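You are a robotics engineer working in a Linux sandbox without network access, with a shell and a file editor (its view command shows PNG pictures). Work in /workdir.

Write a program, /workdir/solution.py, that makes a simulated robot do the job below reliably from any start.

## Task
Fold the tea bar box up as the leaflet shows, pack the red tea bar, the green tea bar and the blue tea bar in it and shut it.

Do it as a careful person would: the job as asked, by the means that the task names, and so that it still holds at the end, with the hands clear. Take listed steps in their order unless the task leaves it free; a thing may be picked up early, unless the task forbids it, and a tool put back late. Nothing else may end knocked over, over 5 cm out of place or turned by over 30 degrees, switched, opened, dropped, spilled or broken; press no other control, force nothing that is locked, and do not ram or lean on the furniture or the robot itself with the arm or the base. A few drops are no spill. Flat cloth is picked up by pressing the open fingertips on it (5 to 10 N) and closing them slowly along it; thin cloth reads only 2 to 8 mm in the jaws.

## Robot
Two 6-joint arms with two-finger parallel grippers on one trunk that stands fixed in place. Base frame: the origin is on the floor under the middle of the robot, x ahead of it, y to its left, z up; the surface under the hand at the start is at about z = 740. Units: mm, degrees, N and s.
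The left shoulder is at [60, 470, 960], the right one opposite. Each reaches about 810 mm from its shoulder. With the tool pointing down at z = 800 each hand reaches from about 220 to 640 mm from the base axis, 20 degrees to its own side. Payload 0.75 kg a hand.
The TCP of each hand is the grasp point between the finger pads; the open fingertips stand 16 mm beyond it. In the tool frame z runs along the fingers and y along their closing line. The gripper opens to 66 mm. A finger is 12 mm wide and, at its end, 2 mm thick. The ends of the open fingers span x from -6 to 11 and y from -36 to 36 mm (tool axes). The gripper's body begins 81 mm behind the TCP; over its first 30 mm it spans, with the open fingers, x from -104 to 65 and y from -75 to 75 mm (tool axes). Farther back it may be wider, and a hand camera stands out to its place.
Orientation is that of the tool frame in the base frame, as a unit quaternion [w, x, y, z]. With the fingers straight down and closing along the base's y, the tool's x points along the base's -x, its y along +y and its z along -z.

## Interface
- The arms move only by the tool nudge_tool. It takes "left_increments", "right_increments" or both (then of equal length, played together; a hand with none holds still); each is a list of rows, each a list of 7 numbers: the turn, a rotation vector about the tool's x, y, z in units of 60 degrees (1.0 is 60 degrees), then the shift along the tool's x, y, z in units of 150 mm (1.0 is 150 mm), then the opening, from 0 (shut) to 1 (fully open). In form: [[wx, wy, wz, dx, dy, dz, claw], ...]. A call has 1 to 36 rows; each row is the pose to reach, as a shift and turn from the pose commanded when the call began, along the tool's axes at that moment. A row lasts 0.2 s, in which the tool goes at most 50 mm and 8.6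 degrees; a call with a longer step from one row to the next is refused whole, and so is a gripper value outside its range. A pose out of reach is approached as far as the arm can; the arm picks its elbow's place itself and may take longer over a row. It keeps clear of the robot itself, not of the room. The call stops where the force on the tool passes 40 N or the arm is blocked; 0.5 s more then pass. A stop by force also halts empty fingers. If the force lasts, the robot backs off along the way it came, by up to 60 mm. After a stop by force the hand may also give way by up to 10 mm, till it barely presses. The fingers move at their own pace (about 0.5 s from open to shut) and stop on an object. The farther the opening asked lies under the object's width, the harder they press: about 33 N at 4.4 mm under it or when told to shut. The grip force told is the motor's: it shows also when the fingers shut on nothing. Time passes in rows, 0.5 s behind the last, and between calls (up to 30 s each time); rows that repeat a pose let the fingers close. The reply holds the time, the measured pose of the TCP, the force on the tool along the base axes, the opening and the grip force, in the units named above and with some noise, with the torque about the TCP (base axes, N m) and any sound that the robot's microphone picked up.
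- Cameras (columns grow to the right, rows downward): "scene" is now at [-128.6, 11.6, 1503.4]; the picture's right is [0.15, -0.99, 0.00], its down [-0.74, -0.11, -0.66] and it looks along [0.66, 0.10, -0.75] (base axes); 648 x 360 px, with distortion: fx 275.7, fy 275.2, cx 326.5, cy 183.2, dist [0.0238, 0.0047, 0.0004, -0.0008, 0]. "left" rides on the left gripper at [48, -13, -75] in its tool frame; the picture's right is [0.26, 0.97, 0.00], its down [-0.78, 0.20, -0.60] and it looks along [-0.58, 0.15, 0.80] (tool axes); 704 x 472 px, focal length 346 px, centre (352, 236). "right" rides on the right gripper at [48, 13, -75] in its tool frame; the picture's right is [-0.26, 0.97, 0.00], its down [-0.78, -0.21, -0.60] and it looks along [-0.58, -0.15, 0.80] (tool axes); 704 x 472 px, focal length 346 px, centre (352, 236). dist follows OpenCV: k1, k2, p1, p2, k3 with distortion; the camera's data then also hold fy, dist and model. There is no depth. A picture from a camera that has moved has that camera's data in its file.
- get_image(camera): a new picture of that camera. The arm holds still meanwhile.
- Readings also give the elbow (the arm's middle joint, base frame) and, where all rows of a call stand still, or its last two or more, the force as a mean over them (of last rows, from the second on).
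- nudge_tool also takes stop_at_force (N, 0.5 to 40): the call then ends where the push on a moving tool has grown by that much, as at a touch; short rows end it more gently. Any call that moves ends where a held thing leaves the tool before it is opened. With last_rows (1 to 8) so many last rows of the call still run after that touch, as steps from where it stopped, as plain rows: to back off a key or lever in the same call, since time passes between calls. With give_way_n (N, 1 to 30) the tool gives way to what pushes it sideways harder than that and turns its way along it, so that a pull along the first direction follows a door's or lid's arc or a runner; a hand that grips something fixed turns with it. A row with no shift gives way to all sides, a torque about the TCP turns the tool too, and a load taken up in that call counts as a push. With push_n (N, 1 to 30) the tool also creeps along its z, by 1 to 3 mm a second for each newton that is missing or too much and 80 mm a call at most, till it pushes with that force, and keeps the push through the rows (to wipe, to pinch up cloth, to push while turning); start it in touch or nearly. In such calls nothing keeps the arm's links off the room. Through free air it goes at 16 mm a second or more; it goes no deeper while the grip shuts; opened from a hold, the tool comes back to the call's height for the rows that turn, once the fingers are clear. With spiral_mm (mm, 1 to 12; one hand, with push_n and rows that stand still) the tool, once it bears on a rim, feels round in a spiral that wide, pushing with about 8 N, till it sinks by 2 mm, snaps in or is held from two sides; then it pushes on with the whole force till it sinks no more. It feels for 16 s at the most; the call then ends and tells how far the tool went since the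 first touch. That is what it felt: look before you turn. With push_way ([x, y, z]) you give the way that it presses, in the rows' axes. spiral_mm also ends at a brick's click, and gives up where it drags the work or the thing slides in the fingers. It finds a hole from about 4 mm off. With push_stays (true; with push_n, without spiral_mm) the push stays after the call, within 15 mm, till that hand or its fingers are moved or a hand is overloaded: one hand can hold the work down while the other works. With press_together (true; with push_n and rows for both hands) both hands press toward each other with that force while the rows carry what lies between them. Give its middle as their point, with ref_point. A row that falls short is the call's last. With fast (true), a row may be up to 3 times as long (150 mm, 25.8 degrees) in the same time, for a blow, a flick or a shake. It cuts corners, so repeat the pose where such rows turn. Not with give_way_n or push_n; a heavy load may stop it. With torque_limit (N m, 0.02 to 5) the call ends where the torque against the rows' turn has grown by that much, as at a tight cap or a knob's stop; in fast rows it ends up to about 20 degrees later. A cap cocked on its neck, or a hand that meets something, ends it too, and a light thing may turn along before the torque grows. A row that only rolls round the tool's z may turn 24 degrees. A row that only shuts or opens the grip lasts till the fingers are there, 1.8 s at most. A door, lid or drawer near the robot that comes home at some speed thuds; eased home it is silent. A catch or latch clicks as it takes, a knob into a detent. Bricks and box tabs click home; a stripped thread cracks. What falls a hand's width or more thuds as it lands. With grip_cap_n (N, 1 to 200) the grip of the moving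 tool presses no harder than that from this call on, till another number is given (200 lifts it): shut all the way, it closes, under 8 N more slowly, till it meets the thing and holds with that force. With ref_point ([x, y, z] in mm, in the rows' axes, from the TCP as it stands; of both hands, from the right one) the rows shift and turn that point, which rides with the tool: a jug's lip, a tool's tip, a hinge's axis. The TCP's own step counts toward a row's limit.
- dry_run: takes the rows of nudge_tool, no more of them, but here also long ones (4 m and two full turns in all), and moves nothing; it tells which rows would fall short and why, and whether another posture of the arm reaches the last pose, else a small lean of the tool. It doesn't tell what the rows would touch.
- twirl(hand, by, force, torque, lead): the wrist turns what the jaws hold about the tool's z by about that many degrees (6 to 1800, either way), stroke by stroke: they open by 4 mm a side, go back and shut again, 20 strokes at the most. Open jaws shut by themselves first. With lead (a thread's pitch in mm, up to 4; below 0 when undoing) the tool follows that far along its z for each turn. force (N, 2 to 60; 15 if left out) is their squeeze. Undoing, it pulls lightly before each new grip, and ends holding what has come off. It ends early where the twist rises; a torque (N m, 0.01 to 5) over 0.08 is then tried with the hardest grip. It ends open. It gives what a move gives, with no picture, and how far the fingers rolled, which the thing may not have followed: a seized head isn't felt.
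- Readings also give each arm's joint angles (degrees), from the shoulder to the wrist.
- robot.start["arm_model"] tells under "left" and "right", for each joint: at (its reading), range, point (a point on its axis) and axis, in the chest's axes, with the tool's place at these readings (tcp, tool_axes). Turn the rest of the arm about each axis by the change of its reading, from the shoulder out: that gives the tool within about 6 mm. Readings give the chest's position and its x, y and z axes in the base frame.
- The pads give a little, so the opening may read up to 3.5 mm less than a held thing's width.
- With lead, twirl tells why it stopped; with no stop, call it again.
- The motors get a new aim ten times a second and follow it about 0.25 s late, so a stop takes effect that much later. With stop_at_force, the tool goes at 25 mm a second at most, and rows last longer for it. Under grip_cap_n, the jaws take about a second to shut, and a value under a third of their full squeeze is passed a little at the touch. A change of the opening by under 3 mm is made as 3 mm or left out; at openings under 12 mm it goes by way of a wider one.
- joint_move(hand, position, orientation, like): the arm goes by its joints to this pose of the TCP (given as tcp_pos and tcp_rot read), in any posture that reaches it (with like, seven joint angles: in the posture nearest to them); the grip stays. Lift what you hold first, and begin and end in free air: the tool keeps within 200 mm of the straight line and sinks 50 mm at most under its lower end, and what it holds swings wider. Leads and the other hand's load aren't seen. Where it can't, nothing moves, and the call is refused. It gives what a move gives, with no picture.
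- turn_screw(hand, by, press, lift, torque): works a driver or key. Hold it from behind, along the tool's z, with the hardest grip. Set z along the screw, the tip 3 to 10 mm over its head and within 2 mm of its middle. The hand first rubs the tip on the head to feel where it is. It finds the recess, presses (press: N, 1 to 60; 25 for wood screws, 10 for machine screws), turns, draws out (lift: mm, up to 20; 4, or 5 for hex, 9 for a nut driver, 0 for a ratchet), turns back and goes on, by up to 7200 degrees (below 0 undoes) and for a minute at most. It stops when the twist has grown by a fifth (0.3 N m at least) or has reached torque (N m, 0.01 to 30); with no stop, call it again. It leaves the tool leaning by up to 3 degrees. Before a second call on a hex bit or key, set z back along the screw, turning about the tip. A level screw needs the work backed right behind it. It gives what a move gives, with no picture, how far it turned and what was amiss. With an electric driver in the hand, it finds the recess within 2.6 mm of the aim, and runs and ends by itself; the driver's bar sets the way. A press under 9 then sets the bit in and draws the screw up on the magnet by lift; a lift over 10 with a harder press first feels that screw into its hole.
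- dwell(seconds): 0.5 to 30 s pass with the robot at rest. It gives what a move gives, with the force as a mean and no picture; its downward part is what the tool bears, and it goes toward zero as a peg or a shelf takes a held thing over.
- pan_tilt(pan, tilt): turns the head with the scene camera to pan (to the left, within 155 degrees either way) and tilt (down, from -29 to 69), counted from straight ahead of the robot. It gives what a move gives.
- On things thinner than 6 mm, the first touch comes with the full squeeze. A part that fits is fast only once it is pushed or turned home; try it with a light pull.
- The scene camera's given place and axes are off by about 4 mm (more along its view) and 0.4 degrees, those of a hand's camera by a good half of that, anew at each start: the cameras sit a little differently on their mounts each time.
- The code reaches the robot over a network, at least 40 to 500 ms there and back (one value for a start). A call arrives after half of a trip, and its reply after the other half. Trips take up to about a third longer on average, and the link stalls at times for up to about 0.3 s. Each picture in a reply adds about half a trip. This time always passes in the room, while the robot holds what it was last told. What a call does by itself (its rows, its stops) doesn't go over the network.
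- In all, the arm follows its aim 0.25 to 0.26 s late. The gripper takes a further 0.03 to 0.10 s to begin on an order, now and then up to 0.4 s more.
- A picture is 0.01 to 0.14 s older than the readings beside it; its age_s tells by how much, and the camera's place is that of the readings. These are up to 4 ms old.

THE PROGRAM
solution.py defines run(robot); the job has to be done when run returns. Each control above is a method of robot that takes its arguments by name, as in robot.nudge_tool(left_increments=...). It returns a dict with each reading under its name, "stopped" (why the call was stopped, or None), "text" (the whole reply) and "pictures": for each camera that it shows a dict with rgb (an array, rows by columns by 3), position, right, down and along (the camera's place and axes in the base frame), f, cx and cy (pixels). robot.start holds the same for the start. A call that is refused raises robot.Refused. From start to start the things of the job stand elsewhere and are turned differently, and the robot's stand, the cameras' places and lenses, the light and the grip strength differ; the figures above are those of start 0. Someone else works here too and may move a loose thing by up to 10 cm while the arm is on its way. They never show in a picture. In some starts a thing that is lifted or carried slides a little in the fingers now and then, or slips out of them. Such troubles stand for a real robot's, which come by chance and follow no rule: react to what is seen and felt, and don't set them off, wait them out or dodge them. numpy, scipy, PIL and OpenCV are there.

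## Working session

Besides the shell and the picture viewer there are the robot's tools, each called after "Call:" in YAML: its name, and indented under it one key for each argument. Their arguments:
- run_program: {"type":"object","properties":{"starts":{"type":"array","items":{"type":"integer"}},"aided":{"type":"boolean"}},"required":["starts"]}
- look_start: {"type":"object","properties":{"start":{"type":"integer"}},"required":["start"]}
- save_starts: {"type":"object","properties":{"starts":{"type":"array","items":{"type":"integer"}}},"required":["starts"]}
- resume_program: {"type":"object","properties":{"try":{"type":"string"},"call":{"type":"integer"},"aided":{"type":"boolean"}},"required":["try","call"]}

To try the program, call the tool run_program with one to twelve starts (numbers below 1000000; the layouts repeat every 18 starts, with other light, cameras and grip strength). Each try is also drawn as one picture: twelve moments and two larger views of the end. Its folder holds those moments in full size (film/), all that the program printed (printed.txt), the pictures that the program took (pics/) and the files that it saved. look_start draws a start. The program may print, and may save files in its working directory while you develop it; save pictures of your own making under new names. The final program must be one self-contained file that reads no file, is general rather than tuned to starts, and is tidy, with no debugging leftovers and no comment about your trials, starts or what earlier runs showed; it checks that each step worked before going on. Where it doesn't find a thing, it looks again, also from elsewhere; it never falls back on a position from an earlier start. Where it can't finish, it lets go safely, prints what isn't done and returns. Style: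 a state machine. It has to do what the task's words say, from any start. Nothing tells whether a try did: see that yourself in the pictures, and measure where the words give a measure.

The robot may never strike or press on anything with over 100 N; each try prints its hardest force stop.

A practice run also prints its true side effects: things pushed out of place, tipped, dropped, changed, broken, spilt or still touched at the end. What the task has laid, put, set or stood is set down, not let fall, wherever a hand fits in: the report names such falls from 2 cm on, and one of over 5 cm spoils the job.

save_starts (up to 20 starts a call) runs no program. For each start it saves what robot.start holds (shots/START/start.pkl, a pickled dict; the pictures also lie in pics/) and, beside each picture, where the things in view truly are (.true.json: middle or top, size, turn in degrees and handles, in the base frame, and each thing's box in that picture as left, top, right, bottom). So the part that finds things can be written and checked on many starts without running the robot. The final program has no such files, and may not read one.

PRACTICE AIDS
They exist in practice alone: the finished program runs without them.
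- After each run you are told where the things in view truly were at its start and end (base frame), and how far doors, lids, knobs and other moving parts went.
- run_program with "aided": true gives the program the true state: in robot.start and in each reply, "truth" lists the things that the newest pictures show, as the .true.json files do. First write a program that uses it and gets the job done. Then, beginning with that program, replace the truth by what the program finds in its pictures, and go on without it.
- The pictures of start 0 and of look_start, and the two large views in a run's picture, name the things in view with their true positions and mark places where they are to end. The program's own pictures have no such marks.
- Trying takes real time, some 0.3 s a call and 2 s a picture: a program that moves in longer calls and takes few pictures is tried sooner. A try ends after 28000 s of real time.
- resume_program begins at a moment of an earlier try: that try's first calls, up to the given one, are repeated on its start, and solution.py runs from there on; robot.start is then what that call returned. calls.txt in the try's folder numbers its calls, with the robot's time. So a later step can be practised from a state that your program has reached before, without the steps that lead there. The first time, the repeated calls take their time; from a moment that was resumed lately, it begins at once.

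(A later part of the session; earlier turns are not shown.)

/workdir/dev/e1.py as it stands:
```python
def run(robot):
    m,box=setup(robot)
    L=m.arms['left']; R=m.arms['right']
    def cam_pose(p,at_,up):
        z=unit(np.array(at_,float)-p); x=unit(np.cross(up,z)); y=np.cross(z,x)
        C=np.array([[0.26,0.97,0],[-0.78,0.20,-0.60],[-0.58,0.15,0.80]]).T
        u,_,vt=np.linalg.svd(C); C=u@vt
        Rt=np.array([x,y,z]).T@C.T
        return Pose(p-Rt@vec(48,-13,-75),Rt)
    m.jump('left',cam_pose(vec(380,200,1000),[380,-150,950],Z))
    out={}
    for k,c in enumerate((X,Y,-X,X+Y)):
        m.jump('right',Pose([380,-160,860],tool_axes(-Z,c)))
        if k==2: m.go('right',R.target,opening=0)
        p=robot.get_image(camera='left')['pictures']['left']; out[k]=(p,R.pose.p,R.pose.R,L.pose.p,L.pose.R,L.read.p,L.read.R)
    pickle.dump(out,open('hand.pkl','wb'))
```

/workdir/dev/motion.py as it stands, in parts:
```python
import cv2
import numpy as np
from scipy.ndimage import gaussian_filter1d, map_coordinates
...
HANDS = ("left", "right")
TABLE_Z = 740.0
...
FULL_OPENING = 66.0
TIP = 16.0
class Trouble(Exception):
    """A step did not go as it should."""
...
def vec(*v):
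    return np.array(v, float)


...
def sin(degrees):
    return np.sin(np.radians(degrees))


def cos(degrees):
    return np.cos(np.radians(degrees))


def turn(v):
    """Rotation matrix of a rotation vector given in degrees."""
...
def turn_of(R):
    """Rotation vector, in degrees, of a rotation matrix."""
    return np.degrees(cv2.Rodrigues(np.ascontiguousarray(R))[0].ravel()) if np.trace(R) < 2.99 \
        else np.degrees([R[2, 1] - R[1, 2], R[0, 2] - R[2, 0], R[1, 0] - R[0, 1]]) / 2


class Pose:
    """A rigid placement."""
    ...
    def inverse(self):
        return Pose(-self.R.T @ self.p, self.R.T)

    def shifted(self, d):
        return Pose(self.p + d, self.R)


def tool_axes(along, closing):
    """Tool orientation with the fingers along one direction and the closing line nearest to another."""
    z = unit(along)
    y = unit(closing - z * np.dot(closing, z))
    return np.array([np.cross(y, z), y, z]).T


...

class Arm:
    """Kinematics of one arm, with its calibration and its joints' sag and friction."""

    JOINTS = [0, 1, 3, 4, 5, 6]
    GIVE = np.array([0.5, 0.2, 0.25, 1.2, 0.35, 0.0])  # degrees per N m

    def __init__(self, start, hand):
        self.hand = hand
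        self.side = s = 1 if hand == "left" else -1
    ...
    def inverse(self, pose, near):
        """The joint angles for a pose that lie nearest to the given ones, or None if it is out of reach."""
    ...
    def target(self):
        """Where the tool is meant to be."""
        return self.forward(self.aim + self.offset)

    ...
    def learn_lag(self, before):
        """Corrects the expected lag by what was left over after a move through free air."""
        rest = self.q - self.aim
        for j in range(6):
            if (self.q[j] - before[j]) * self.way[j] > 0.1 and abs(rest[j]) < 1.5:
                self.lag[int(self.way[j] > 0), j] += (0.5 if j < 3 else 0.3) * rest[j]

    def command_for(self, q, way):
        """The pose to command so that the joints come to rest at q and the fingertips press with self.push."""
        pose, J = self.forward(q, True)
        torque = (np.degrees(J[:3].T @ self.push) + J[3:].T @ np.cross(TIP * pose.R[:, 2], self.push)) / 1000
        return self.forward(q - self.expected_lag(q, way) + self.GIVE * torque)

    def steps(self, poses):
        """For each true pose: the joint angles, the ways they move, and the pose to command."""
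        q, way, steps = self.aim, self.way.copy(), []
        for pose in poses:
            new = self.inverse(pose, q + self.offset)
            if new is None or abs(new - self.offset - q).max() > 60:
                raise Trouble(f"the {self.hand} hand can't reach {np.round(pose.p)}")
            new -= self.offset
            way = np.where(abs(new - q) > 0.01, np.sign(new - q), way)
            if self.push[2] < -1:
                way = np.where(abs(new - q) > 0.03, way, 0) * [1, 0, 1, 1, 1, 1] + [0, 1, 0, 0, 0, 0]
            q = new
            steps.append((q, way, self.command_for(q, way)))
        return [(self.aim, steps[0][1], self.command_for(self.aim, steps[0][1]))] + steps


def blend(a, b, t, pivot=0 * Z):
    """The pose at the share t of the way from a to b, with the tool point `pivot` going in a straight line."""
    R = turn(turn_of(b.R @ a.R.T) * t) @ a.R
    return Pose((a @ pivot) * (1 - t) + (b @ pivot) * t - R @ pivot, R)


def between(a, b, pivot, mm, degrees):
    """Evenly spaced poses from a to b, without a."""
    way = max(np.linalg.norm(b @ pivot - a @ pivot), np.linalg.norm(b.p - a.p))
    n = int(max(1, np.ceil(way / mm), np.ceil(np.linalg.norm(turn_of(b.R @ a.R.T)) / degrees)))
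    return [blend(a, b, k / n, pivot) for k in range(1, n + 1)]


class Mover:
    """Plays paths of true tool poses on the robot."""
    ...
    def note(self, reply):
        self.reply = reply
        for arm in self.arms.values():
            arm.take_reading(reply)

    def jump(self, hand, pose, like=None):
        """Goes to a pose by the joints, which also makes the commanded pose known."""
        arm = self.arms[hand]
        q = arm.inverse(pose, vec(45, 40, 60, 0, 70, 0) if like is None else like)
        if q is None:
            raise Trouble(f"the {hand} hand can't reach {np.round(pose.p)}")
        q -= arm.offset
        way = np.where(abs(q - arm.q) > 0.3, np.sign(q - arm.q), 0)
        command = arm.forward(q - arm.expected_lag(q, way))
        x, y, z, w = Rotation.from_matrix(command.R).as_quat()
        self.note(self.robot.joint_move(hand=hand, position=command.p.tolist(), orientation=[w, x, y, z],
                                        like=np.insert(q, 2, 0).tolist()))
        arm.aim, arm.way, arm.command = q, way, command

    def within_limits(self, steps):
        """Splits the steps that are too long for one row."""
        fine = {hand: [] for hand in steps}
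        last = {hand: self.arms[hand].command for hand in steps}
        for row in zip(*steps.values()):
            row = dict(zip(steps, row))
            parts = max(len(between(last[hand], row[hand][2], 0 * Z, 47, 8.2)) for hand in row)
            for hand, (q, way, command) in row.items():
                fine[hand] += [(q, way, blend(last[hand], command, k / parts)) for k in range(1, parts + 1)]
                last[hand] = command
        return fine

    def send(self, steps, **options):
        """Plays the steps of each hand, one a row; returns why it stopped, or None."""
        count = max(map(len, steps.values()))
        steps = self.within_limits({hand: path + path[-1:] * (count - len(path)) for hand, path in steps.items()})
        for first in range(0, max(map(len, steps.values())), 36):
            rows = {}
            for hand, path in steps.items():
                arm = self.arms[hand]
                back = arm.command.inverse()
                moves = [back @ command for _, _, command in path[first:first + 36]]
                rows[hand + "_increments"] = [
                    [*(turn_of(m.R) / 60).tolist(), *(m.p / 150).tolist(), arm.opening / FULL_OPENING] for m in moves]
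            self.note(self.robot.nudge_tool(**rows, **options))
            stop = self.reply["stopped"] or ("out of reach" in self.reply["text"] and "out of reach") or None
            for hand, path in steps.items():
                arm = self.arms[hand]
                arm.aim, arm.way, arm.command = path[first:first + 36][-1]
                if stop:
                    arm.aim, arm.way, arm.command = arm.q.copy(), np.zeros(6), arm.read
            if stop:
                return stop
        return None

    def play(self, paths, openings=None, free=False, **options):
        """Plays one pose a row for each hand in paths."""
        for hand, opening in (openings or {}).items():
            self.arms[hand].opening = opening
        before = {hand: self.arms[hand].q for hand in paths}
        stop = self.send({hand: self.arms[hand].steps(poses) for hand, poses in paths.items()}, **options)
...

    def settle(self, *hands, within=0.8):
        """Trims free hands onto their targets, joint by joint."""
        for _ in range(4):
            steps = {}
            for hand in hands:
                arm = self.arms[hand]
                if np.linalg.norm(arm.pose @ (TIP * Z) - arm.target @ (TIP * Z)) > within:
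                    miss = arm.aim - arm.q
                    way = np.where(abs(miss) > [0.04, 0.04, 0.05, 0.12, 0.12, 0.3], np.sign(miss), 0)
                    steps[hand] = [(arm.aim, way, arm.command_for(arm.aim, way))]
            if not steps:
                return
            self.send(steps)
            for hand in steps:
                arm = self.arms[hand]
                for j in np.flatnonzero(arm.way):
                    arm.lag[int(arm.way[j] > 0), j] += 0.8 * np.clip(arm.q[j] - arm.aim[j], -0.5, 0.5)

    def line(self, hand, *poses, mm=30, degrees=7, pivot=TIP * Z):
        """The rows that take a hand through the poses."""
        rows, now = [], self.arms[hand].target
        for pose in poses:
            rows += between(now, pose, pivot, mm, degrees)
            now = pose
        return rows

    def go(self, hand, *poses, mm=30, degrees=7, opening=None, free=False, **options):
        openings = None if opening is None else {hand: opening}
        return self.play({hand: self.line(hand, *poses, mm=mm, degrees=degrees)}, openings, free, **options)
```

View /tmp/m.png

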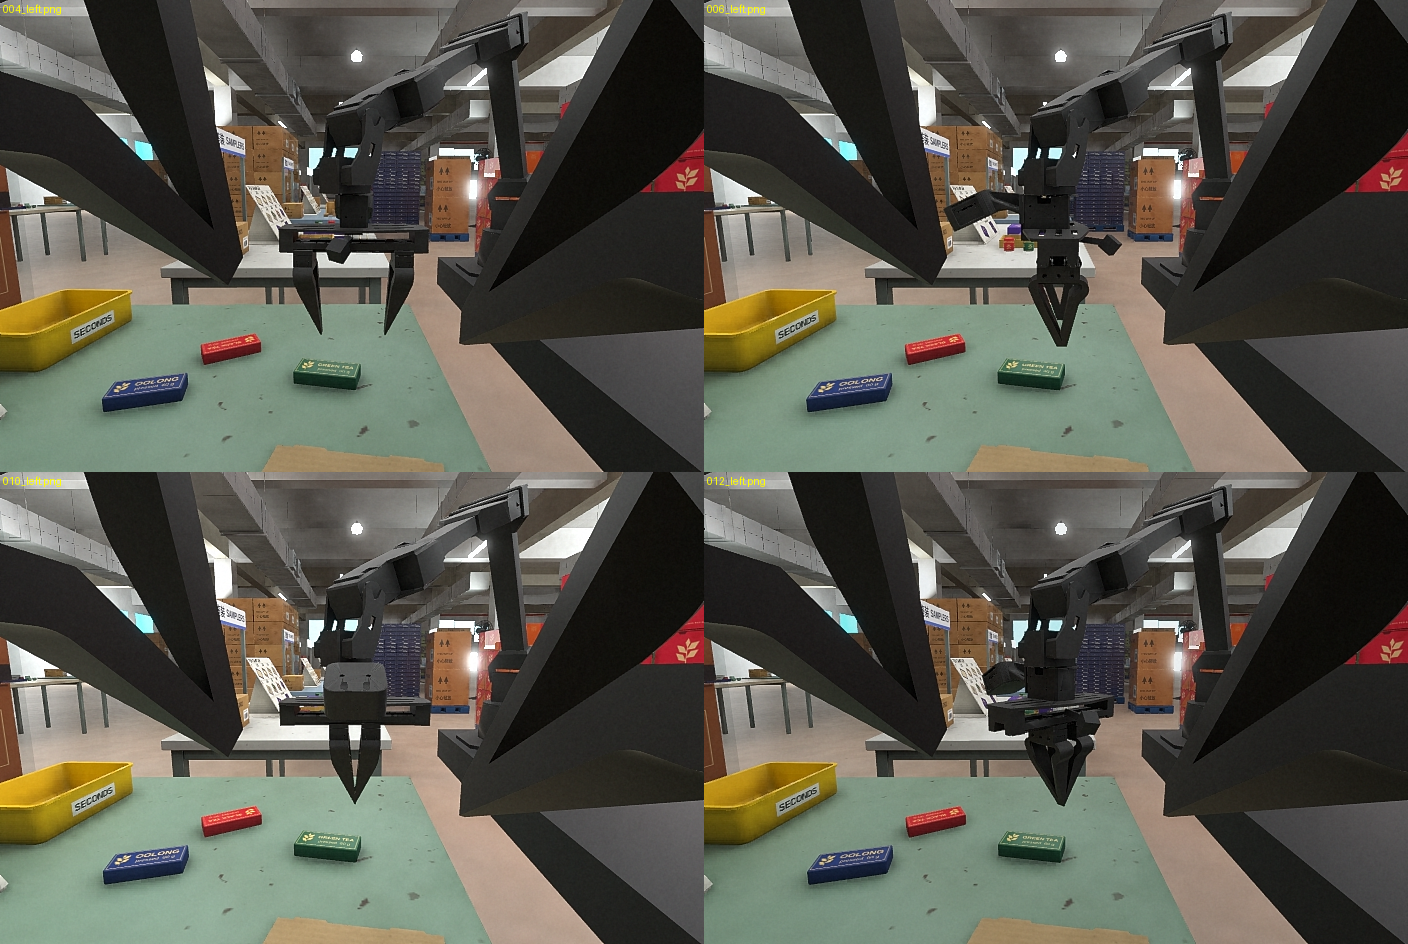

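```bash
cd /workdir; cat > /tmp/h.py <<'EOF'
import pickle,numpy as np,cv2
o=pickle.load(open('runs/020_start0/hand.pkl','rb'))
ims=[]
for k,ax in((0,1),(1,0),(2,1)):
    p,Rp,RR,Lp,LR,lp,lR=o[k]
    C=np.array([p['right'],p['down'],p['along']]).T; pos=np.array(p['position'])
    D=LR@lR.T; C=D@C; pos=Lp+D@(pos-lp)
    s=2.6; u,v=np.meshgrid(np.arange(-115,115,1/s),np.arange(-260,30,1/s))
    P=np.zeros(u.shape+(3,)); P[...,ax]=u; P[...,2]=v
    Q=(P@RR.T+Rp-pos)@C; mx=Q[...,0]/Q[...,2]*p['f']+p['cx']-.5; my=Q[...,1]/Q[...,2]*p['f']+p['cy']-.5
    im=cv2.remap(np.ascontiguousarray(p['rgb'][...,::-1]),mx.astype('f4'),my.astype('f4'),cv2.INTER_CUBIC)
    im=(255*(im/255.)**.55).astype('u1')
    for a in range(-100,101,20): x=int((a+115)*s); cv2.line(im,(x,0),(x,im.shape[0]),(0,255,255) if a==0 else (255,160,0),1); cv2.putText(im,str(a),(x+2,12),0,.4,(0,0,255))
    for a in range(-240,21,20): y=int((a+260)*s); cv2.line(im,(0,y),(im.shape[1],y),(0,255,255) if a==0 else (255,160,0),1); cv2.putText(im,str(a),(2,y-2),0,.4,(0,0,255))
    ims.append(im)
cv2.imwrite('/tmp/m.png',np.hstack(ims))
EOF
python3 /tmp/h.py
```

```text
(no output)
```

View /tmp/m.png

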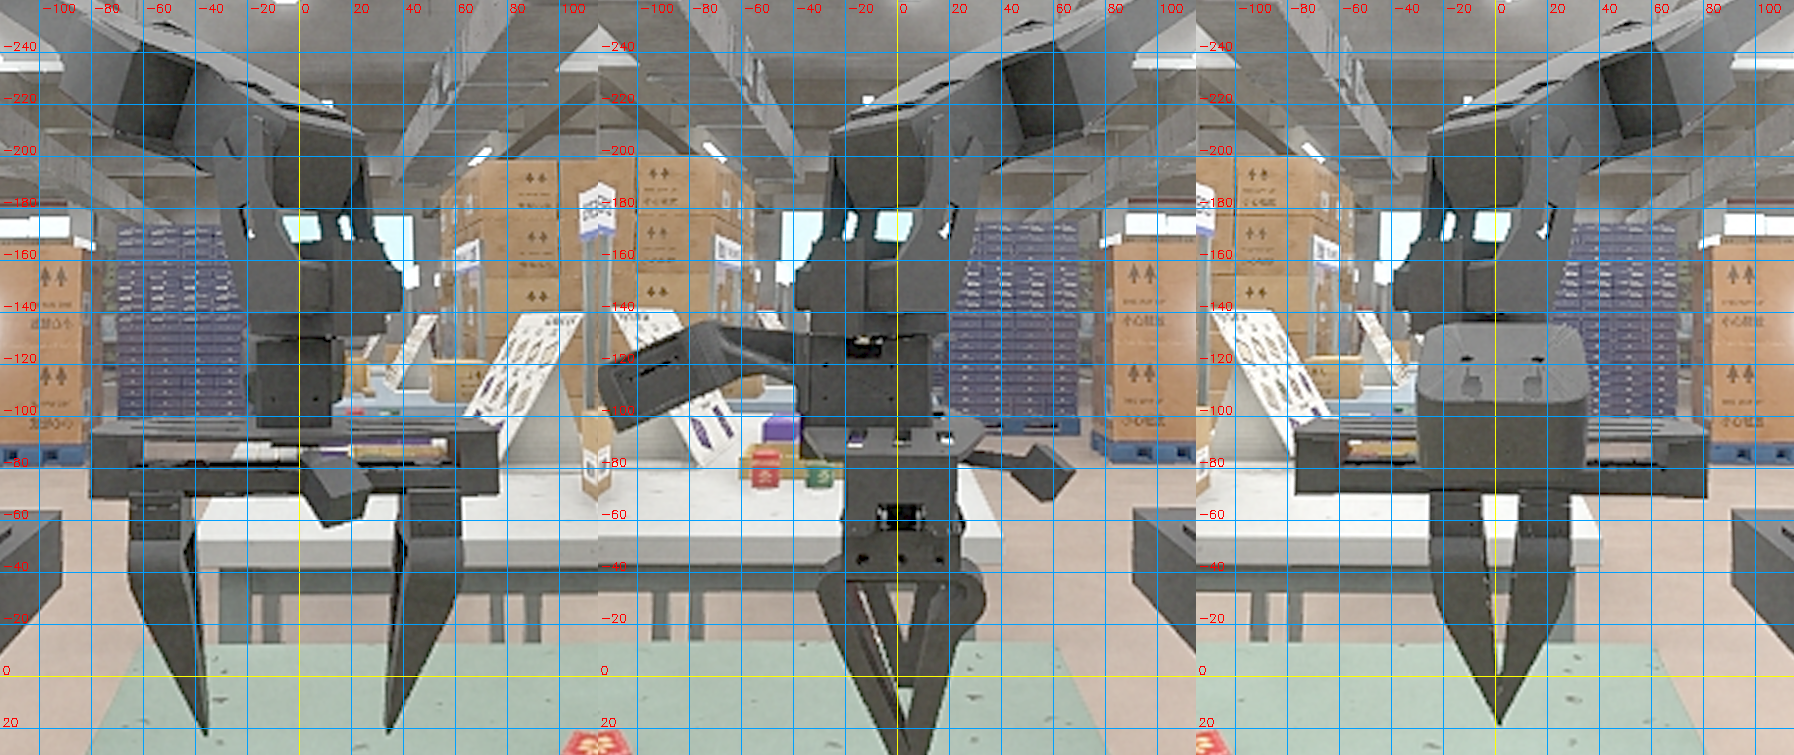

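```bash
cd /workdir; cat > /tmp/t.py <<'EOF'
import pickle,numpy as np,cv2
ims=[]
for n in range(18):
    p=pickle.load(open(f'shots/{n}/start.pkl','rb'))['pictures']['scene']
    C=np.array([p['right'],p['down'],p['along']]).T; pos=np.array(p['position'])
    s=.4; y,x=np.meshgrid(np.arange(700,-450,-1/s),np.arange(760,100,-1/s))
    Q=(np.stack([x,y,0*x+740],-1)-pos)@C
    K=np.array([[p['f'],0,p['cx']-.5],[0,p.get('fy',p['f']),p['cy']-.5],[0,0,1]])
    uv=cv2.projectPoints(Q.reshape(-1,3),np.zeros(3),np.zeros(3),K,np.array(p['dist'],float))[0].reshape(x.shape+(2,)).astype('f4')
    im=cv2.remap(np.ascontiguousarray(p['rgb'][...,::-1]),uv[...,0],uv[...,1],cv2.INTER_CUBIC)
    for a in range(200,701,100): r=int((760-a)*s); cv2.line(im,(0,r),(im.shape[1],r),(255,160,0),1); cv2.putText(im,str(a),(2,r-2),0,.35,(0,255,255))
    for a in range(-400,601,200): c=int((700-a)*s); cv2.line(im,(c,0),(c,im.shape[0]),(255,160,0),1); cv2.putText(im,str(a),(c+2,260),0,.35,(0,255,255))
    cv2.putText(im,str(n),(400,25),0,.8,(255,255,255),2); ims.append(im)
ims+= [0*im]*2
cv2.imwrite('/tmp/m.png',np.vstack([np.hstack(ims[i:i+4]) for i in range(0,20,4)]))
EOF
python3 /tmp/t.py
```

```text
(no output)
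```

View /tmp/m.png

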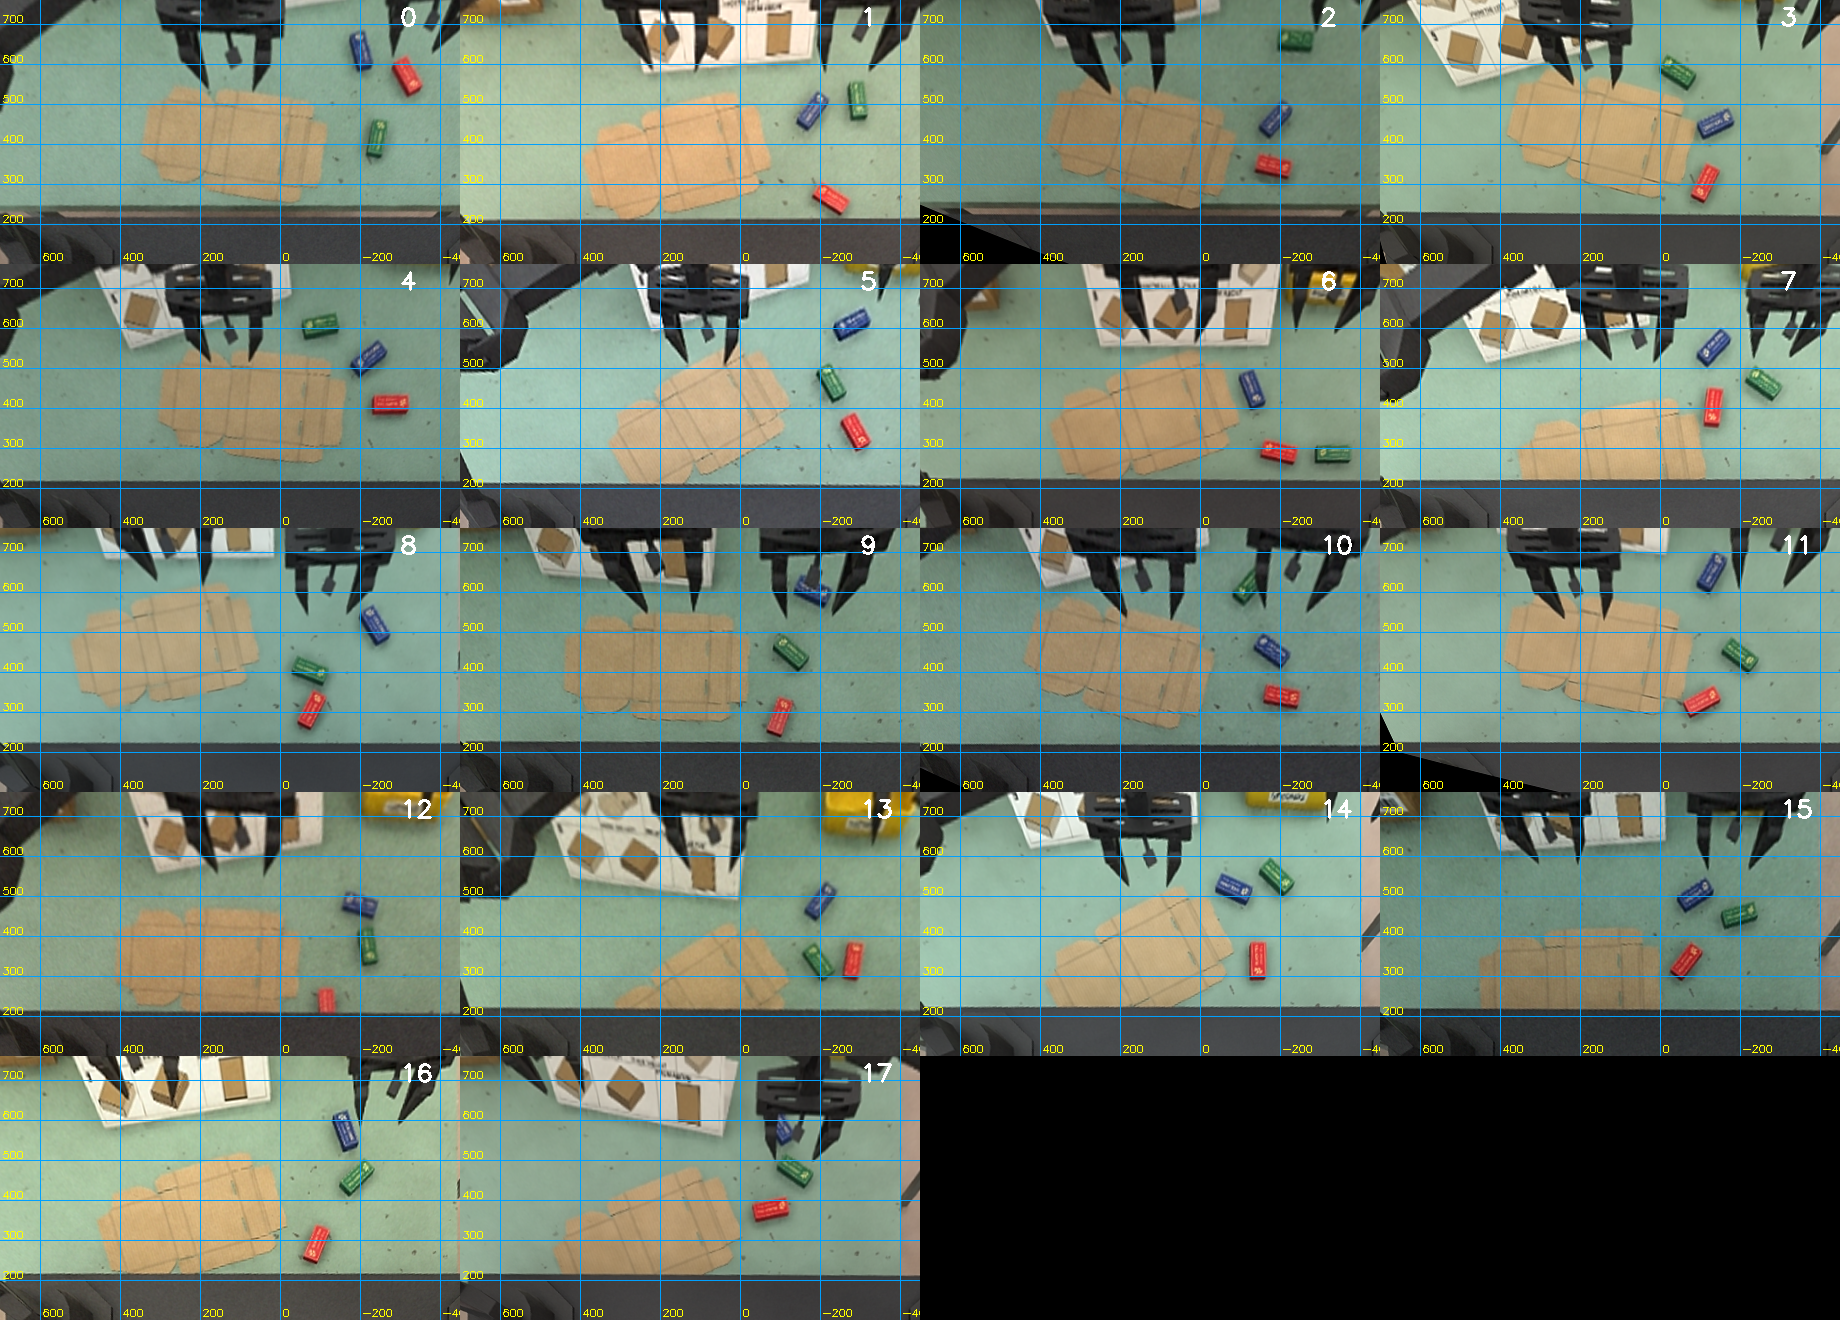

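```bash
cd /workdir; python3 - <<'EOF'
import pickle
s=pickle.load(open('shots/0/start.pkl','rb')); print(s['arm_model']['left']['range'],s['arm_model']['right']['range']); print(s.keys())
import json
d=json.load(open('shots/0/pics/000_scene.true.json')) if 0 else None
import glob
d=json.load(open(glob.glob('shots/0/pics/*scene.true.json')[0]))
for t in (d if isinstance(d,list) else d.get('things')): print({k:v for k,v in t.items() if k not in('box',)})
EOF
python3 - <<'EOF'
s=open('/workdir/dev/motion.py').read()
a=s.index('    def within_limits'); b=s.index('    def settle')
s=s[:a]+'''    def within_limits(self, steps):
        """Splits the steps that are too long for one row."""
        fine = {hand: [] for hand in steps}
        last = {hand: self.arms[hand].command for hand in steps}
        for row in zip(*steps.values()):
            row = dict(zip(steps, row))
            parts = max(len(between(last[hand], step.command, 47, 8.2)) for hand, step in row.items())
            for hand, step in row.items():
                fine[hand] += [step._replace(command=blend(last[hand], step.command, k / parts))
                               for k in range(1, parts + 1)]
                last[hand] = step.command
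        return fine

    def send(self, steps, **options):
        """Plays the steps of each hand, one a row; returns why it stopped, or None."""
        count = max(map(len, steps.values()))
        steps = self.within_limits({hand: path + path[-1:] * (count - len(path)) for hand, path in steps.items()})
        for first in range(0, max(map(len, steps.values())), 36):
            part = {hand: path[first:first + 36] for hand, path in steps.items()}
            rows = {hand + "_increments": [self.arms[hand].row(step) for step in part[hand]] for hand in part}
            self.note(self.robot.nudge_tool(**rows, **options))
            stop = self.reply["stopped"] or ("out of reach" in self.reply["text"] and "out of reach") or None
            for hand in part:
                arm = self.arms[hand]
                arm.aim, arm.way, arm.command, arm.opening = part[hand][-1]
                if stop:
                    arm.aim, arm.way, arm.command = arm.q.copy(), np.zeros(6), arm.read
            if stop:
                return stop
        return None

    def play(self, hand, poses, openings=None, free=False, **options):
        """Plays one pose a row, with one opening for all rows or one for each."""
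        arm, before = self.arms[hand], self.arms[hand].q
        openings = np.broadcast_to(arm.opening if openings is None else openings, len(poses))
        stop = self.send({hand: arm.steps(poses, openings)}, **options)
        if free and not stop:
            arm.learn_lag(before)
        return stop

'''+s[b:]
s=s.replace("steps[hand] = [(arm.aim, way, arm.command_for(arm.aim, way))]","steps[hand] = [Step(arm.aim, way, arm.command_for(arm.aim, way), arm.opening)]")
a=s.index('    def line(self')
s=s[:a]+'''    def go(self, hand, *poses, mm=30, degrees=7, opening=None, **options):
        """Takes a hand through the poses on straight lines."""
        rows = [self.arms[hand].target]
        for pose in poses:
            rows += between(rows[-1], pose, mm, degrees, TIP * Z)
        return self.play(hand, rows[1:], opening, **options)
'''
a=s.index('    def steps(self'); b=s.index('def blend')
s=s[:a]+'''    def steps(self, poses, openings):
        """The steps that take the tool through true poses."""
        q, way, steps = self.aim, self.way.copy(), []
        for pose, opening in zip(poses, openings):
            new = self.inverse(pose, q + self.offset)
            if new is None or abs(new - self.offset - q).max() > 60:
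                raise Trouble(f"the {self.hand} hand can't reach {np.round(pose.p)}")
            new -= self.offset
            way = np.where(abs(new - q) > 0.01, np.sign(new - q), way)
            if self.push[2] < -1:
                way = np.where(abs(new - q) > 0.03, way, 0) * [1, 0, 1, 1, 1, 1] + [0, 1, 0, 0, 0, 0]
            q = new
            steps.append(Step(q, way, self.command_for(q, way), float(opening)))
        return [Step(self.aim, steps[0].way, self.command_for(self.aim, steps[0].way), self.opening)] + steps

    def row(self, step):
        move = self.command.inverse() @ step.command
        return [*(turn_of(move.R) / 60).tolist(), *(move.p / 150).tolist(), step.opening / FULL_OPENING]


'''+s[b:]
s=s.replace("def between(a, b, pivot, mm, degrees):","def between(a, b, mm, degrees, pivot=0 * Z):")
s=s.replace("import cv2\n","from collections import namedtuple\n\nimport cv2\n")
s=s.replace("class Arm:",'Step = namedtuple("Step", "q way command opening")\n\n\nclass Arm:')
open('/workdir/dev/motion.py','w').write(s)
EOF
```

```text
[[-175.0, 175.0], [-104.0, 70.0], [0.0, 0.0], [2.0, 178.0], [-175.0, 175.0], [-105.0, 126.0], [-175.0, 175.0]] [[-175.0, 175.0], [-104.0, 70.0], [0.0, 0.0], [2.0, 178.0], [-175.0, 175.0], [-105.0, 126.0], [-175.0, 175.0]]
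dict_keys(['stopped', 'text', 'time', 'left_tcp_pos', 'left_tcp_rot', 'left_force', 'left_moment', 'left_grip_width', 'left_gripper_force', 'left_joint angles', 'left_elbow', 'right_tcp_pos', 'right_tcp_rot', 'right_force', 'right_moment', 'right_grip_width', 'right_gripper_force', 'right_joint angles', 'right_elbow', 'chest position', 'chest axes', 'head pan, tilt', 'pictures', 'arm_model'])
{'name': 'tea bar box', 'centre': [400.0, 58.0, 741.0], 'size': [173.0, 143.0, 3.0], 'yaw': -9.0, 'tilt': 0, 'foot_top_z': [740.0, 743.0]}
{'name': 'tea bar', 'centre': [568.0, -317.0, 749.0], 'size': [85.0, 38.0, 18.0], 'yaw': 29.0, 'tilt': 0, 'foot_top_z': [740.0, 758.0]}
{'name': 'tea bar box inside', 'top': [400.0, 60.0, 743.0], 'size': [146.0, 106.0], 'yaw': -9.0}
{'name': 'tea bar', 'centre': [413.0, -242.0, 749.0], 'size': [85.0, 38.0, 18.0], 'yaw': 169.0, 'tilt': 0, 'foot_top_z': [740.0, 758.0]}
{'name': 'tea bar', 'centre': [632.0, -202.0, 749.0], 'size': [85.0, 38.0, 18.0], 'yaw': -165.0, 'tilt': 0, 'foot_top_z': [740.0, 758.0]}
{'name': 'tea bar box inner wall', 'centre': [378.0, -86.0, 741.0], 'handles': [[376.0, -100.0, 741.0]], 'moves': 'turns', 'axis': [-0.99, 0.15, 0.0], 'pivot': [381.0, -64.0, 741.0], 'now': 0.0, 'shut_open': [90.0, 0.0]}
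{'name': 'tea bar box wall top', 'centre': [382.0, -61.0, 741.0], 'moves': 'turns', 'axis': [-0.99, 0.15, 0.0], 'pivot': [382.0, -57.0, 741.0], 'now': -0.0, 'shut_open': [90.0, 0.0]}
{'name': 'tea bar box left side', 'centre': [292.0, 74.0, 741.0], 'moves': 'turns', 'axis': [0.15, 0.99, 0.0], 'pivot': [315.0, 71.0, 741.0], 'now': 0.0, 'shut_open': [90.0, 0.0]}
{'name': 'tea bar box front wall', 'centre': [386.0, -35.0, 741.0], 'moves': 'turns', 'axis': [-0.99, 0.15, 0.0], 'pivot': [389.0, -13.0, 741.0], 'now': -0.0, 'shut_open': [90.0, 0.0]}
{'name': 'tea bar box right front ear', 'centre': [493.0, -54.0, 741.0], 'handles': [[486.0, -75.0, 741.0]], 'moves': 'turns', 'axis': [-0.99, 0.15, 0.0], 'pivot': [498.0, -26.0, 741.0], 'now': -0.0, 'shut_open': [90.0, 0.0]}
{'name': 'tea bar box left back ear', 'centre': [306.0, 167.0, 741.0], 'handles': [[318.0, 184.0, 741.0]], 'moves': 'turns', 'axis': [0.99, -0.15, 0.0], 'pivot': [302.0, 142.0, 741.0], 'now': 0.0, 'shut_open': [90.0, 0.0]}
{'name': 'tea bar box left front ear', 'centre': [278.0, -21.0, 741.0], 'handles': [[283.0, -45.0, 741.0]], 'moves': 'turns', 'axis': [-0.99, 0.15, 0.0], 'pivot': [281.0, 7.0, 741.0], 'now': -0.0, 'shut_open': [90.0, 0.0]}
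{'name': 'tea bar box back wall', 'centre': [414.0, 151.0, 741.0], 'moves': 'turns', 'axis': [0.99, -0.15, 0.0], 'pivot': [411.0, 129.0, 741.0], 'now': -0.0, 'shut_open': [90.0, 0.0]}
{'name': 'tea bar box left lid wing', 'centre': [330.0, 257.0, 741.0], 'handles': [[320.0, 269.0, 741.0]], 'moves': 'turns', 'axis': [0.15, 0.99, 0.0], 'pivot': [347.0, 252.0, 741.0], 'now': 0.0, 'shut_open': [90.0, 0.0]}
{'name': 'tea bar box lid', 'centre': [428.0, 239.0, 741.0], 'moves': 'turns', 'axis': [0.99, -0.15, 0.0], 'pivot': [418.0, 173.0, 741.0], 'now': -0.0, 'shut_open': [90.0, 0.0]}
{'name': 'tea bar box right side', 'centre': [508.0, 42.0, 741.0], 'moves': 'turns', 'axis': [-0.15, -0.99, 0.0], 'pivot': [486.0, 45.0, 741.0], 'now': 0.0, 'shut_open': [90.0, 0.0]}
```

```bash
cd /workdir; grep -n "def \|^class\|Step" dev/motion.py | head -60; cat > dev/box.py <<'EOF'


# ------------------------------------------------------------------ the box

CARD = 3.0
Panel = namedtuple("Panel", "parent hinge outward outline")


def mirrored(half):
    return half + [(-x, y) for x, y in half[::-1]]


def blank_panels():
    """The panels of the flat blank. x runs along the front wall, y from the front wall to the lid."""
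    panels = {
        "base": Panel(None, None, None, mirrored([(86.5, -71.6), (86.5, 71.6)])),
        "front wall": Panel("base", (0, -71.6), -Y, mirrored([(87.5, -116.6), (87.5, -71.6)])),
        "wall top": Panel("front wall", (0, -116.6), -Y, mirrored([(83.5, -123.4), (83.5, -116.6)])),
        "inner wall": Panel("wall top", (0, -123.4), -Y, mirrored(
            [(30, -165.5), (32, -168.5), (62, -168.5), (64, -165.5), (80.5, -165.5), (83.5, -123.4)])),
        "back wall": Panel("base", (0, 71.6), Y, mirrored([(86.5, 71.6), (86.5, 116.6)])),
        "lid": Panel("back wall", (0, 116.6), Y, mirrored([(82, 116.6), (82, 249.2)])),
        "flap": Panel("lid", (0, 249.2), Y, mirrored([(77.5, 249.2), (65, 286)])),
    }
    for side, s in (("near", -1), ("far", 1)):
        for name, parent, hinge, outward, outline in (
                (" side", "base", (86.5, 0), s * X, [(86.5, -68.2), (131.5, -68.2), (131.5, 68.2), (86.5, 68.2)]),
                (" front ear", side + " side", (109, -68.2), -Y,
                 [(89, -126), (120, -126), (130, -107), (130, -68.2), (89, -68.2)]),
                (" back ear", side + " side", (109, 68.2), Y,
                 [(89.6, 68.2), (130, 68.2), (130, 100), (120, 120.7), (89.6, 120.7)]),
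                (" wing", "lid", (82, 183), s * X, [(82, 123.3), (89, 125), (96, 129.5), (103, 137), (111, 148),
                                                    (119, 163), (119, 229), (82, 243)])):
            panels[side + name] = Panel(parent, (s * hinge[0], hinge[1]), outward, [(s * x, y) for x, y in outline][::s])
    return panels


PANELS = blank_panels()


class Box:
    """Where the box lies and how far each crease is folded."""

    def __init__(self, x, y, yaw):
        self.place = vec(x, y, yaw)
        self.angles = {name: 0.0 for name in PANELS if name != "base"}

    @property
    def pose(self):
        return Pose([*self.place[:2], TABLE_Z], turn(Z * self.place[2]))

    def panel_pose(self, name, angles=None):
        """Takes points of the flat blank to where this panel has them now."""
        if name == "base":
            return self.pose
        panel, angle = PANELS[name], {**self.angles, **(angles or {})}[name]
        R, hinge = turn(np.cross(panel.outward, Z) * angle), vec(*panel.hinge, CARD / 2)
        return self.panel_pose(panel.parent, angles) @ Pose(hinge - R @ hinge, R)

    def crease(self, name, along=0.0, angles=None):
        """The frame of a crease: x out along the unfolded panel, y along the crease, z to the box's inner face."""
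        panel = PANELS[name]
        R = np.array([panel.outward, np.cross(Z, panel.outward), Z]).T
        return self.panel_pose(panel.parent, angles) @ Pose(vec(*panel.hinge, 0) + R[:, 1] * along, R)
EOF
cat > dev/exp.py <<'EOF'


import pickle, json
np.set_printoptions(precision=1, suppress=True, linewidth=200)
LOG=open('log.txt','w')
def log(*a): print(*a,file=LOG,flush=True)
NM={'left side':'near side','right side':'far side','left front ear':'near front ear','right front ear':'far front ear','left back ear':'near back ear','right back ear':'far back ear','left lid wing':'near wing','right lid wing':'far wing','lid flap':'flap'}
def short(k): return ''.join(w[0] for w in k.split()).upper()+('ing' if 'wing' in k else '')
def truth(r): return {NM.get(n,n):t for t in r.get('truth',[]) for n in [t['name'].replace('tea bar box ','')]}
def true_box(r,box=None):
    T=truth(r); box=box or Box(0,0,0)
    for k in box.angles:
        if k in T: box.angles[k]=T[k]['now']
    K=[k for k in ('near side','far side','front wall','back wall') if k in T]
    if 'tea bar box' in T:
        b=T['tea bar box']; c=np.array(b['centre'],float)
        A=np.array([(0,0)]+[PANELS[k].hinge for k in K],float); B=np.array([c[:2]]+[T[k]['pivot'][:2] for k in K])
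        ax=[np.degrees(np.arctan2(*T[k]['axis'][1::-1]))-np.degrees(np.arctan2(*np.cross(PANELS[k].outward,Z)[1::-1])) for k in K]
        ax=(np.array(ax)+180)%360-180
        box.place=least_squares(lambda x:np.r_[((A@turn(Z*x[2])[:2,:2].T+x[:2])-B).ravel(),x[2]-b['yaw'],(x[2]-ax)],[c[0],c[1],b['yaw']]).x
    return box
def report(job,tag,hands=(),pic=None):
    m=job.mover; r=m.reply
    if pic:
        for c in pic.split(): r=m.robot.get_image(camera=c)
    T=truth(r); s=' '.join(f"{short(k)}={T[k]['now']:.0f}" for k in PANELS if k in T and abs(T[k]['now'])>=2)
    b=T.get('tea bar box'); inv=job.box.pose.inverse()
    if b: s+=f" | box {inv@np.array(b['centre'])} yaw {b['yaw']-job.box.place[2]:.0f}"+(f" tilt {b['tilt']}" if b['tilt'] else '')
    for h in hands:
        a=m.arms[h]; s+=f" | {h[0]} tip {inv@(a.pose@(TIP*Z))} e {inv.R@(a.pose@(TIP*Z)-a.target@(TIP*Z))} F {inv.R@a.force} w {a.width}"
    extra=[l for l in m.reply['text'].split('\n') if any(k in l for k in('sound','short','hear','click','slip','left the'))]
    log(f"{m.reply['time']:.0f} #{getattr(m.robot,'n',0)} {tag}: {s}",m.reply['stopped'] or '',*extra)
OFF={0:([0.74,-0.02,0.13,-2.49,0.42,0.26],[1.41,0.54,-0.29,-3.03,-1.11,-1.43]),4:([0.52,0.13,-0.17,-0.58,-0.8,1.92],[0.76,0.18,-0.43,-0.29,-1.33,4.02])}
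RANGE=[[-175.0, 175.0], [-104.0, 70.0], [0.0, 0.0], [2.0, 178.0], [-175.0, 175.0], [-105.0, 126.0], [-175.0, 175.0]]
class Counted:
    def __init__(s,robot):
        s.r=robot; s.n=0; s.Refused=robot.Refused; s.start=dict(robot.start); s.start.setdefault('arm_model',{h:{'range':RANGE} for h in HANDS})
    def __getattr__(s,k):
        def f(**a):
            s.n+=1; return getattr(s.r,k)(**a)
        return f
EOF
cat > dev/e1.py <<'EOF'


PARK={'left':Pose([280,380,1000],tool_axes(-Z,X)),'right':Pose([300,-300,980],tool_axes(-Z,X))}
def fingertip(frame,point,along,closing,across=0.0):
    R=tool_axes(along,closing); return frame@Pose(np.array(point,float)-R@vec(2.5,across,TIP),R)
class Job:
    def __init__(s,robot,n=0):
        s.robot=Counted(robot); s.mover=Mover(s.robot); s.arms=s.mover.arms
        for h,o in zip(HANDS,OFF[n]): s.arms[h].offset=np.array(o)
        s.box=true_box(robot.start)
    def look(s,tag='look',cams='scene'):
        for c in cams.split():
            r=s.robot.get_image(camera=c); true_box(r,s.box)
        log(f"#{s.robot.n} {tag}",s.box.place,' '.join(f"{short(k)}={v:.0f}" for k,v in s.box.angles.items() if abs(v)>=2))
    def land(s,h,pose,force,opening,clear=60):
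        m,a=s.mover,s.arms[h]
        m.go(h,pose.shifted(Z*clear),opening=opening,free=True,grip_cap_n=200)
        m.go(h,pose.shifted(Z*5),mm=20,free=True); m.settle(h)
        m.go(h,pose.shifted(-Z*1),mm=3)
        a.push=-Z*force*.8; m.go(h,pose,mm=3)
        for k in range(3):
            d=force-a.force[2]
            if abs(d)<3: break
            a.push=a.push-Z*d*.8; m.go(h,pose)
    def unload(s,h):
        a=s.arms[h]; a.push=np.zeros(3); s.mover.go(h,a.target.shifted(Z*1.5))
    def drag(s,goal):
        m=s.mover
        for k in range(4):
            d=np.array(goal)-s.box.place
            if np.hypot(*d[:2])<7 and abs(d[2])<2: return
            f=lambda b:fingertip(b.pose,[10,40,CARD],-Z,X)
            s.land('left',f(s.box),10,66); report(s,'landed',['left'])
            m.go('left',f(Box(*goal)),mm=12,degrees=3); report(s,'dragged',['left'])
            s.unload('left'); m.go('left',s.arms['left'].target.shifted(Z*80)); s.look()
    def jaws(s,frame,d,z,tilt,w):
        sg=1 if (-frame.R[:,0])@s.closing>0 else -1
        return fingertip(frame,[-d,0,z],[sin(tilt),0,-cos(tilt)],-sg*X,sg*(w/2+np.clip(tilt/3,0,2)))
    def pinch(s,frame,edge,roll,shrink,d=15):
        m,a=s.mover,s.arms['left']
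        d=min(d,60-edge); w=d+edge+6; t0=-np.degrees(2.9/w)
        s.land('left',s.jaws(frame,d,CARD,t0,w),20,w); report(s,f'pinch landed d {d:.0f}',['left'])
        m.play('left',[s.jaws(frame,d,CARD,t0,w-6)]*2,w-6-shrink-8,grip_cap_n=15); report(s,'squeezed',['left'])
        ts=np.r_[t0+1,t0+2.5,np.arange(3,roll+.1,3)]
        m.play('left',[s.jaws(frame,d-shrink*.5*t/roll,CARD,t,w-6-shrink*t/roll) for t in ts]); report(s,'rolled',['left'])
        s.unload('left')
        m.play('left',[s.jaws(frame,d,CARD+5,ts[-1],w-6-shrink).shifted(frame.R[:,0]*k) for k in(0,2,4,6)],66,grip_cap_n=200)
        m.go('left',a.target.shifted(Z*50+frame.R[:,0]*8)); s.look()
    def upright(s,frame,edge,over):
        m,a=s.mover,s.arms['left']; d=4; w=d+edge+7
        s.land('left',s.jaws(frame,d,CARD,0,w),12,w); report(s,'up landed',['left'])
        ws=np.linspace(w-3,3,12); ts=np.minimum(np.arange(12)*3,15)
        m.play('left',[s.jaws(frame,d-2*k/11,CARD,t,x) for k,(t,x) in enumerate(zip(ts,ws))],ws); report(s,'closed',['left'])
        m.go('left',s.jaws(frame,2,CARD,over,3),degrees=4,opening=0); report(s,'over',['left'],pic='left')
        report(s,'over',['left'])
        m.go('left',s.jaws(frame,2,CARD,0,3),degrees=6); report(s,'back',['left'])
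        s.unload('left'); m.go('left',a.target.shifted(Z*3),opening=20); m.go('left',a.target.shifted(Z*80)); s.look()
def run(robot):
    s=Job(robot); m=s.mover
    m.jump('right',PARK['right']); m.jump('left',fingertip(s.box.pose,[10,40,100],-Z,X))
    s.look(); s.drag([362,180,0]); s.closing=X
    for side in('near side','far side'):
        for k in range(4):
            th=s.box.angles[side]
            if th>38: break
            s.pinch(s.box.crease(side),45*cos(th)+1.5*sin(th),39 if th<8 else 30,9 if th<8 else 7)
        th=s.box.angles[side]
        if th<30: return
        s.upright(s.box.crease(side),45*cos(th)+1.5*sin(th),32)
EOF
cat > dev/b.sh <<'EOF'
#!/bin/sh
cd /workdir; cat dev/motion.py dev/box.py dev/exp.py dev/e1.py "$@" > solution.py; python3 -m py_compile solution.py
EOF
cat > dev/l.sh <<'EOF'
#!/bin/sh
cd /workdir; cat runs/$(ls runs | tail -1)/log.txt
EOF
chmod +x dev/*.sh; dev/b.sh
```

```text
17:class Trouble(Exception):
23:def vec(*v):
27:def unit(v):
32:def sin(degrees):
36:def cos(degrees):
40:def turn(v):
50:def turn_of(R):
56:class Pose:
59:    def __init__(self, p=(0, 0, 0), R=None):
63:    def __matmul__(self, other):
68:    def inverse(self):
71:    def shifted(self, d):
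75:def tool_axes(along, closing):
84:Step = namedtuple("Step", "q way command opening")
87:class Arm:
93:    def __init__(self, start, hand):
111:    def forward(self, q, jacobian=False):
123:    def inverse(self, pose, near):
144:    def take_reading(self, reply):
155:    def pose(self):
160:    def target(self):
164:    def expected_lag(self, q, way):
171:    def learn_lag(self, before):
178:    def command_for(self, q, way):
184:    def steps(self, poses, openings):
196:            steps.append(Step(q, way, self.command_for(q, way), float(opening)))
197:        return [Step(self.aim, steps[0].way, self.command_for(self.aim, steps[0].way), self.opening)] + steps
199:    def row(self, step):
204:def blend(a, b, t, pivot=0 * Z):
210:def between(a, b, mm, degrees, pivot=0 * Z):
217:class Mover:
220:    def __init__(self, robot):
225:    def note(self, reply):
230:    def jump(self, hand, pose, like=None):
244:    def within_limits(self, steps):
257:    def send(self, steps, **options):
275:    def play(self, hand, poses, openings=None, free=False, **options):
284:    def settle(self, *hands, within=0.8):
293:                    steps[hand] = [Step(arm.aim, way, arm.command_for(arm.aim, way), arm.opening)]
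302:    def go(self, hand, *poses, mm=30, degrees=7, opening=None, **options):
```

Call:
run_program:
  starts: [0]
  aided: true

```text
start 0: the program ran to its end; ended at 136 s after 106 calls; force stops 0; side effects: none; picture: runs/021_start0/film.png
truly, at the start (base frame, mm): tea bar box middle [400.0, 58.0, 741.0], turned -9.0 degrees; tea bar middle [568.0, -317.0, 749.0], turned 29.0 degrees; tea bar box inside top [400.0, 60.0, 743.0], turned -9.0 degrees; tea bar middle [413.0, -242.0, 749.0], turned 169.0 degrees; tea bar middle [632.0, -202.0, 749.0], turned -165.0 degrees; tea bar box inner wall middle [378.0, -86.0, 741.0], turned to 0.0 degrees (shut 90.0, open 0.0); tea bar box wall top middle [382.0, -61.0, 741.0], turned to -0.0 degrees (shut 90.0, open 0.0); tea bar box left side middle [292.0, 74.0, 741.0], turned to 0.0 degrees (shut 90.0, open 0.0); tea bar box front wall middle [386.0, -35.0, 741.0], turned to -0.0 degrees (shut 90.0, open 0.0); tea bar box right front ear middle [493.0, -54.0, 741.0], turned to -0.0 degrees (shut 90.0, open 0.0); tea bar box left back ear middle [306.0, 167.0, 741.0], turned to 0.0 degrees (shut 90.0, open 0.0); tea bar box left front ear middle [278.0, -21.0, 741.0], turned to -0.0 degrees (shut 90.0, open 0.0); tea bar box back wall middle [414.0, 151.0, 741.0], turned to -0.0 degrees (shut 90.0, open 0.0); tea bar box left lid wing middle [330.0, 257.0, 741.0], turned to 0.0 degrees (shut 90.0, open 0.0); tea bar box lid middle [428.0, 239.0, 741.0], turned to -0.0 degrees (shut 90.0, open 0.0); tea bar box right side middle [508.0, 42.0, 741.0], turned to 0.0 degrees (shut 90.0, open 0.0)
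truly, at the end (base frame, mm): tea bar box middle [404.0, 165.0, 742.0], turned -5.0 degrees; tea bar middle [568.0, -317.0, 749.0], turned 29.0 degrees; tea bar box inside top [404.0, 167.0, 743.0], turned -5.0 degrees; tea bar middle [413.0, -242.0, 749.0], turned 169.0 degrees; tea bar middle [632.0, -202.0, 749.0], turned -165.0 degrees; tea bar box left side middle [297.0, 174.0, 750.0], turned to 21.0 degrees (shut 90.0, open 0.0); tea bar box left back ear middle [305.0, 268.0, 750.0], turned to 1.1 degrees (shut 90.0, open 0.0); tea bar box left front ear middle [289.0, 78.0, 750.0], turned to 0.5 degrees (shut 90.0, open 0.0); tea bar box back wall middle [412.0, 259.0, 742.0], turned to 0.0 degrees (shut 90.0, open 0.0); tea bar box front wall middle [396.0, 71.0, 742.0], turned to 0.2 degrees (shut 90.0, open 0.0); tea bar box wall top middle [394.0, 46.0, 742.0], turned to -0.0 degrees (shut 90.0, open 0.0); tea bar box inner wall middle [392.0, 20.0, 742.0], turned to -0.0 degrees (shut 90.0, open 0.0); tea bar box left lid wing middle [321.0, 359.0, 742.0], turned to 0.0 degrees (shut 90.0, open 0.0); tea bar box lid middle [419.0, 348.0, 742.0], turned to -0.0 degrees (shut 90.0, open 0.0); tea bar box right side middle [513.0, 156.0, 742.0], turned to 0.3 degrees (shut 90.0, open 0.0); tea bar box right back ear middle [520.0, 250.0, 742.0], turned to 0.0 degrees (shut 90.0, open 0.0)
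truly, parts that move: tea bar box inner wall turns from 90 (shut) to 0 (open) degrees: 0 at the start, 0 to 0 on the way, -0 at the end; tea bar box wall top turns from 90 (shut) to 0 (open) degrees: -0 at the start, -0 to -0 on the way, -0 at the end; tea bar box left side turns from 90 (shut) to 0 (open) degrees: 0 at the start, -5.1 to 48.9 on the way, 21 at the end; tea bar box front wall turns from 90 (shut) to 0 (open) degrees: -0 at the start, -0 to 0.3 on the way, 0.2 at the end; tea bar box right front ear turns from 90 (shut) to 0 (open) degrees: -0 at the start, -0 to 0.5 on the way, 0.4 at the end; tea bar box left back ear turns from 90 (shut) to 0 (open) degrees: 0 at the start, 0 to 1.2 on the way, 1.1 at the end; tea bar box left front ear turns from 90 (shut) to 0 (open) degrees: -0 at the start, -0 to 0.5 on the way, 0.5 at the end; tea bar box back wall turns from 90 (shut) to 0 (open) degrees: -0 at the start, -0.8 to -0 on the way, 0 at the end
```

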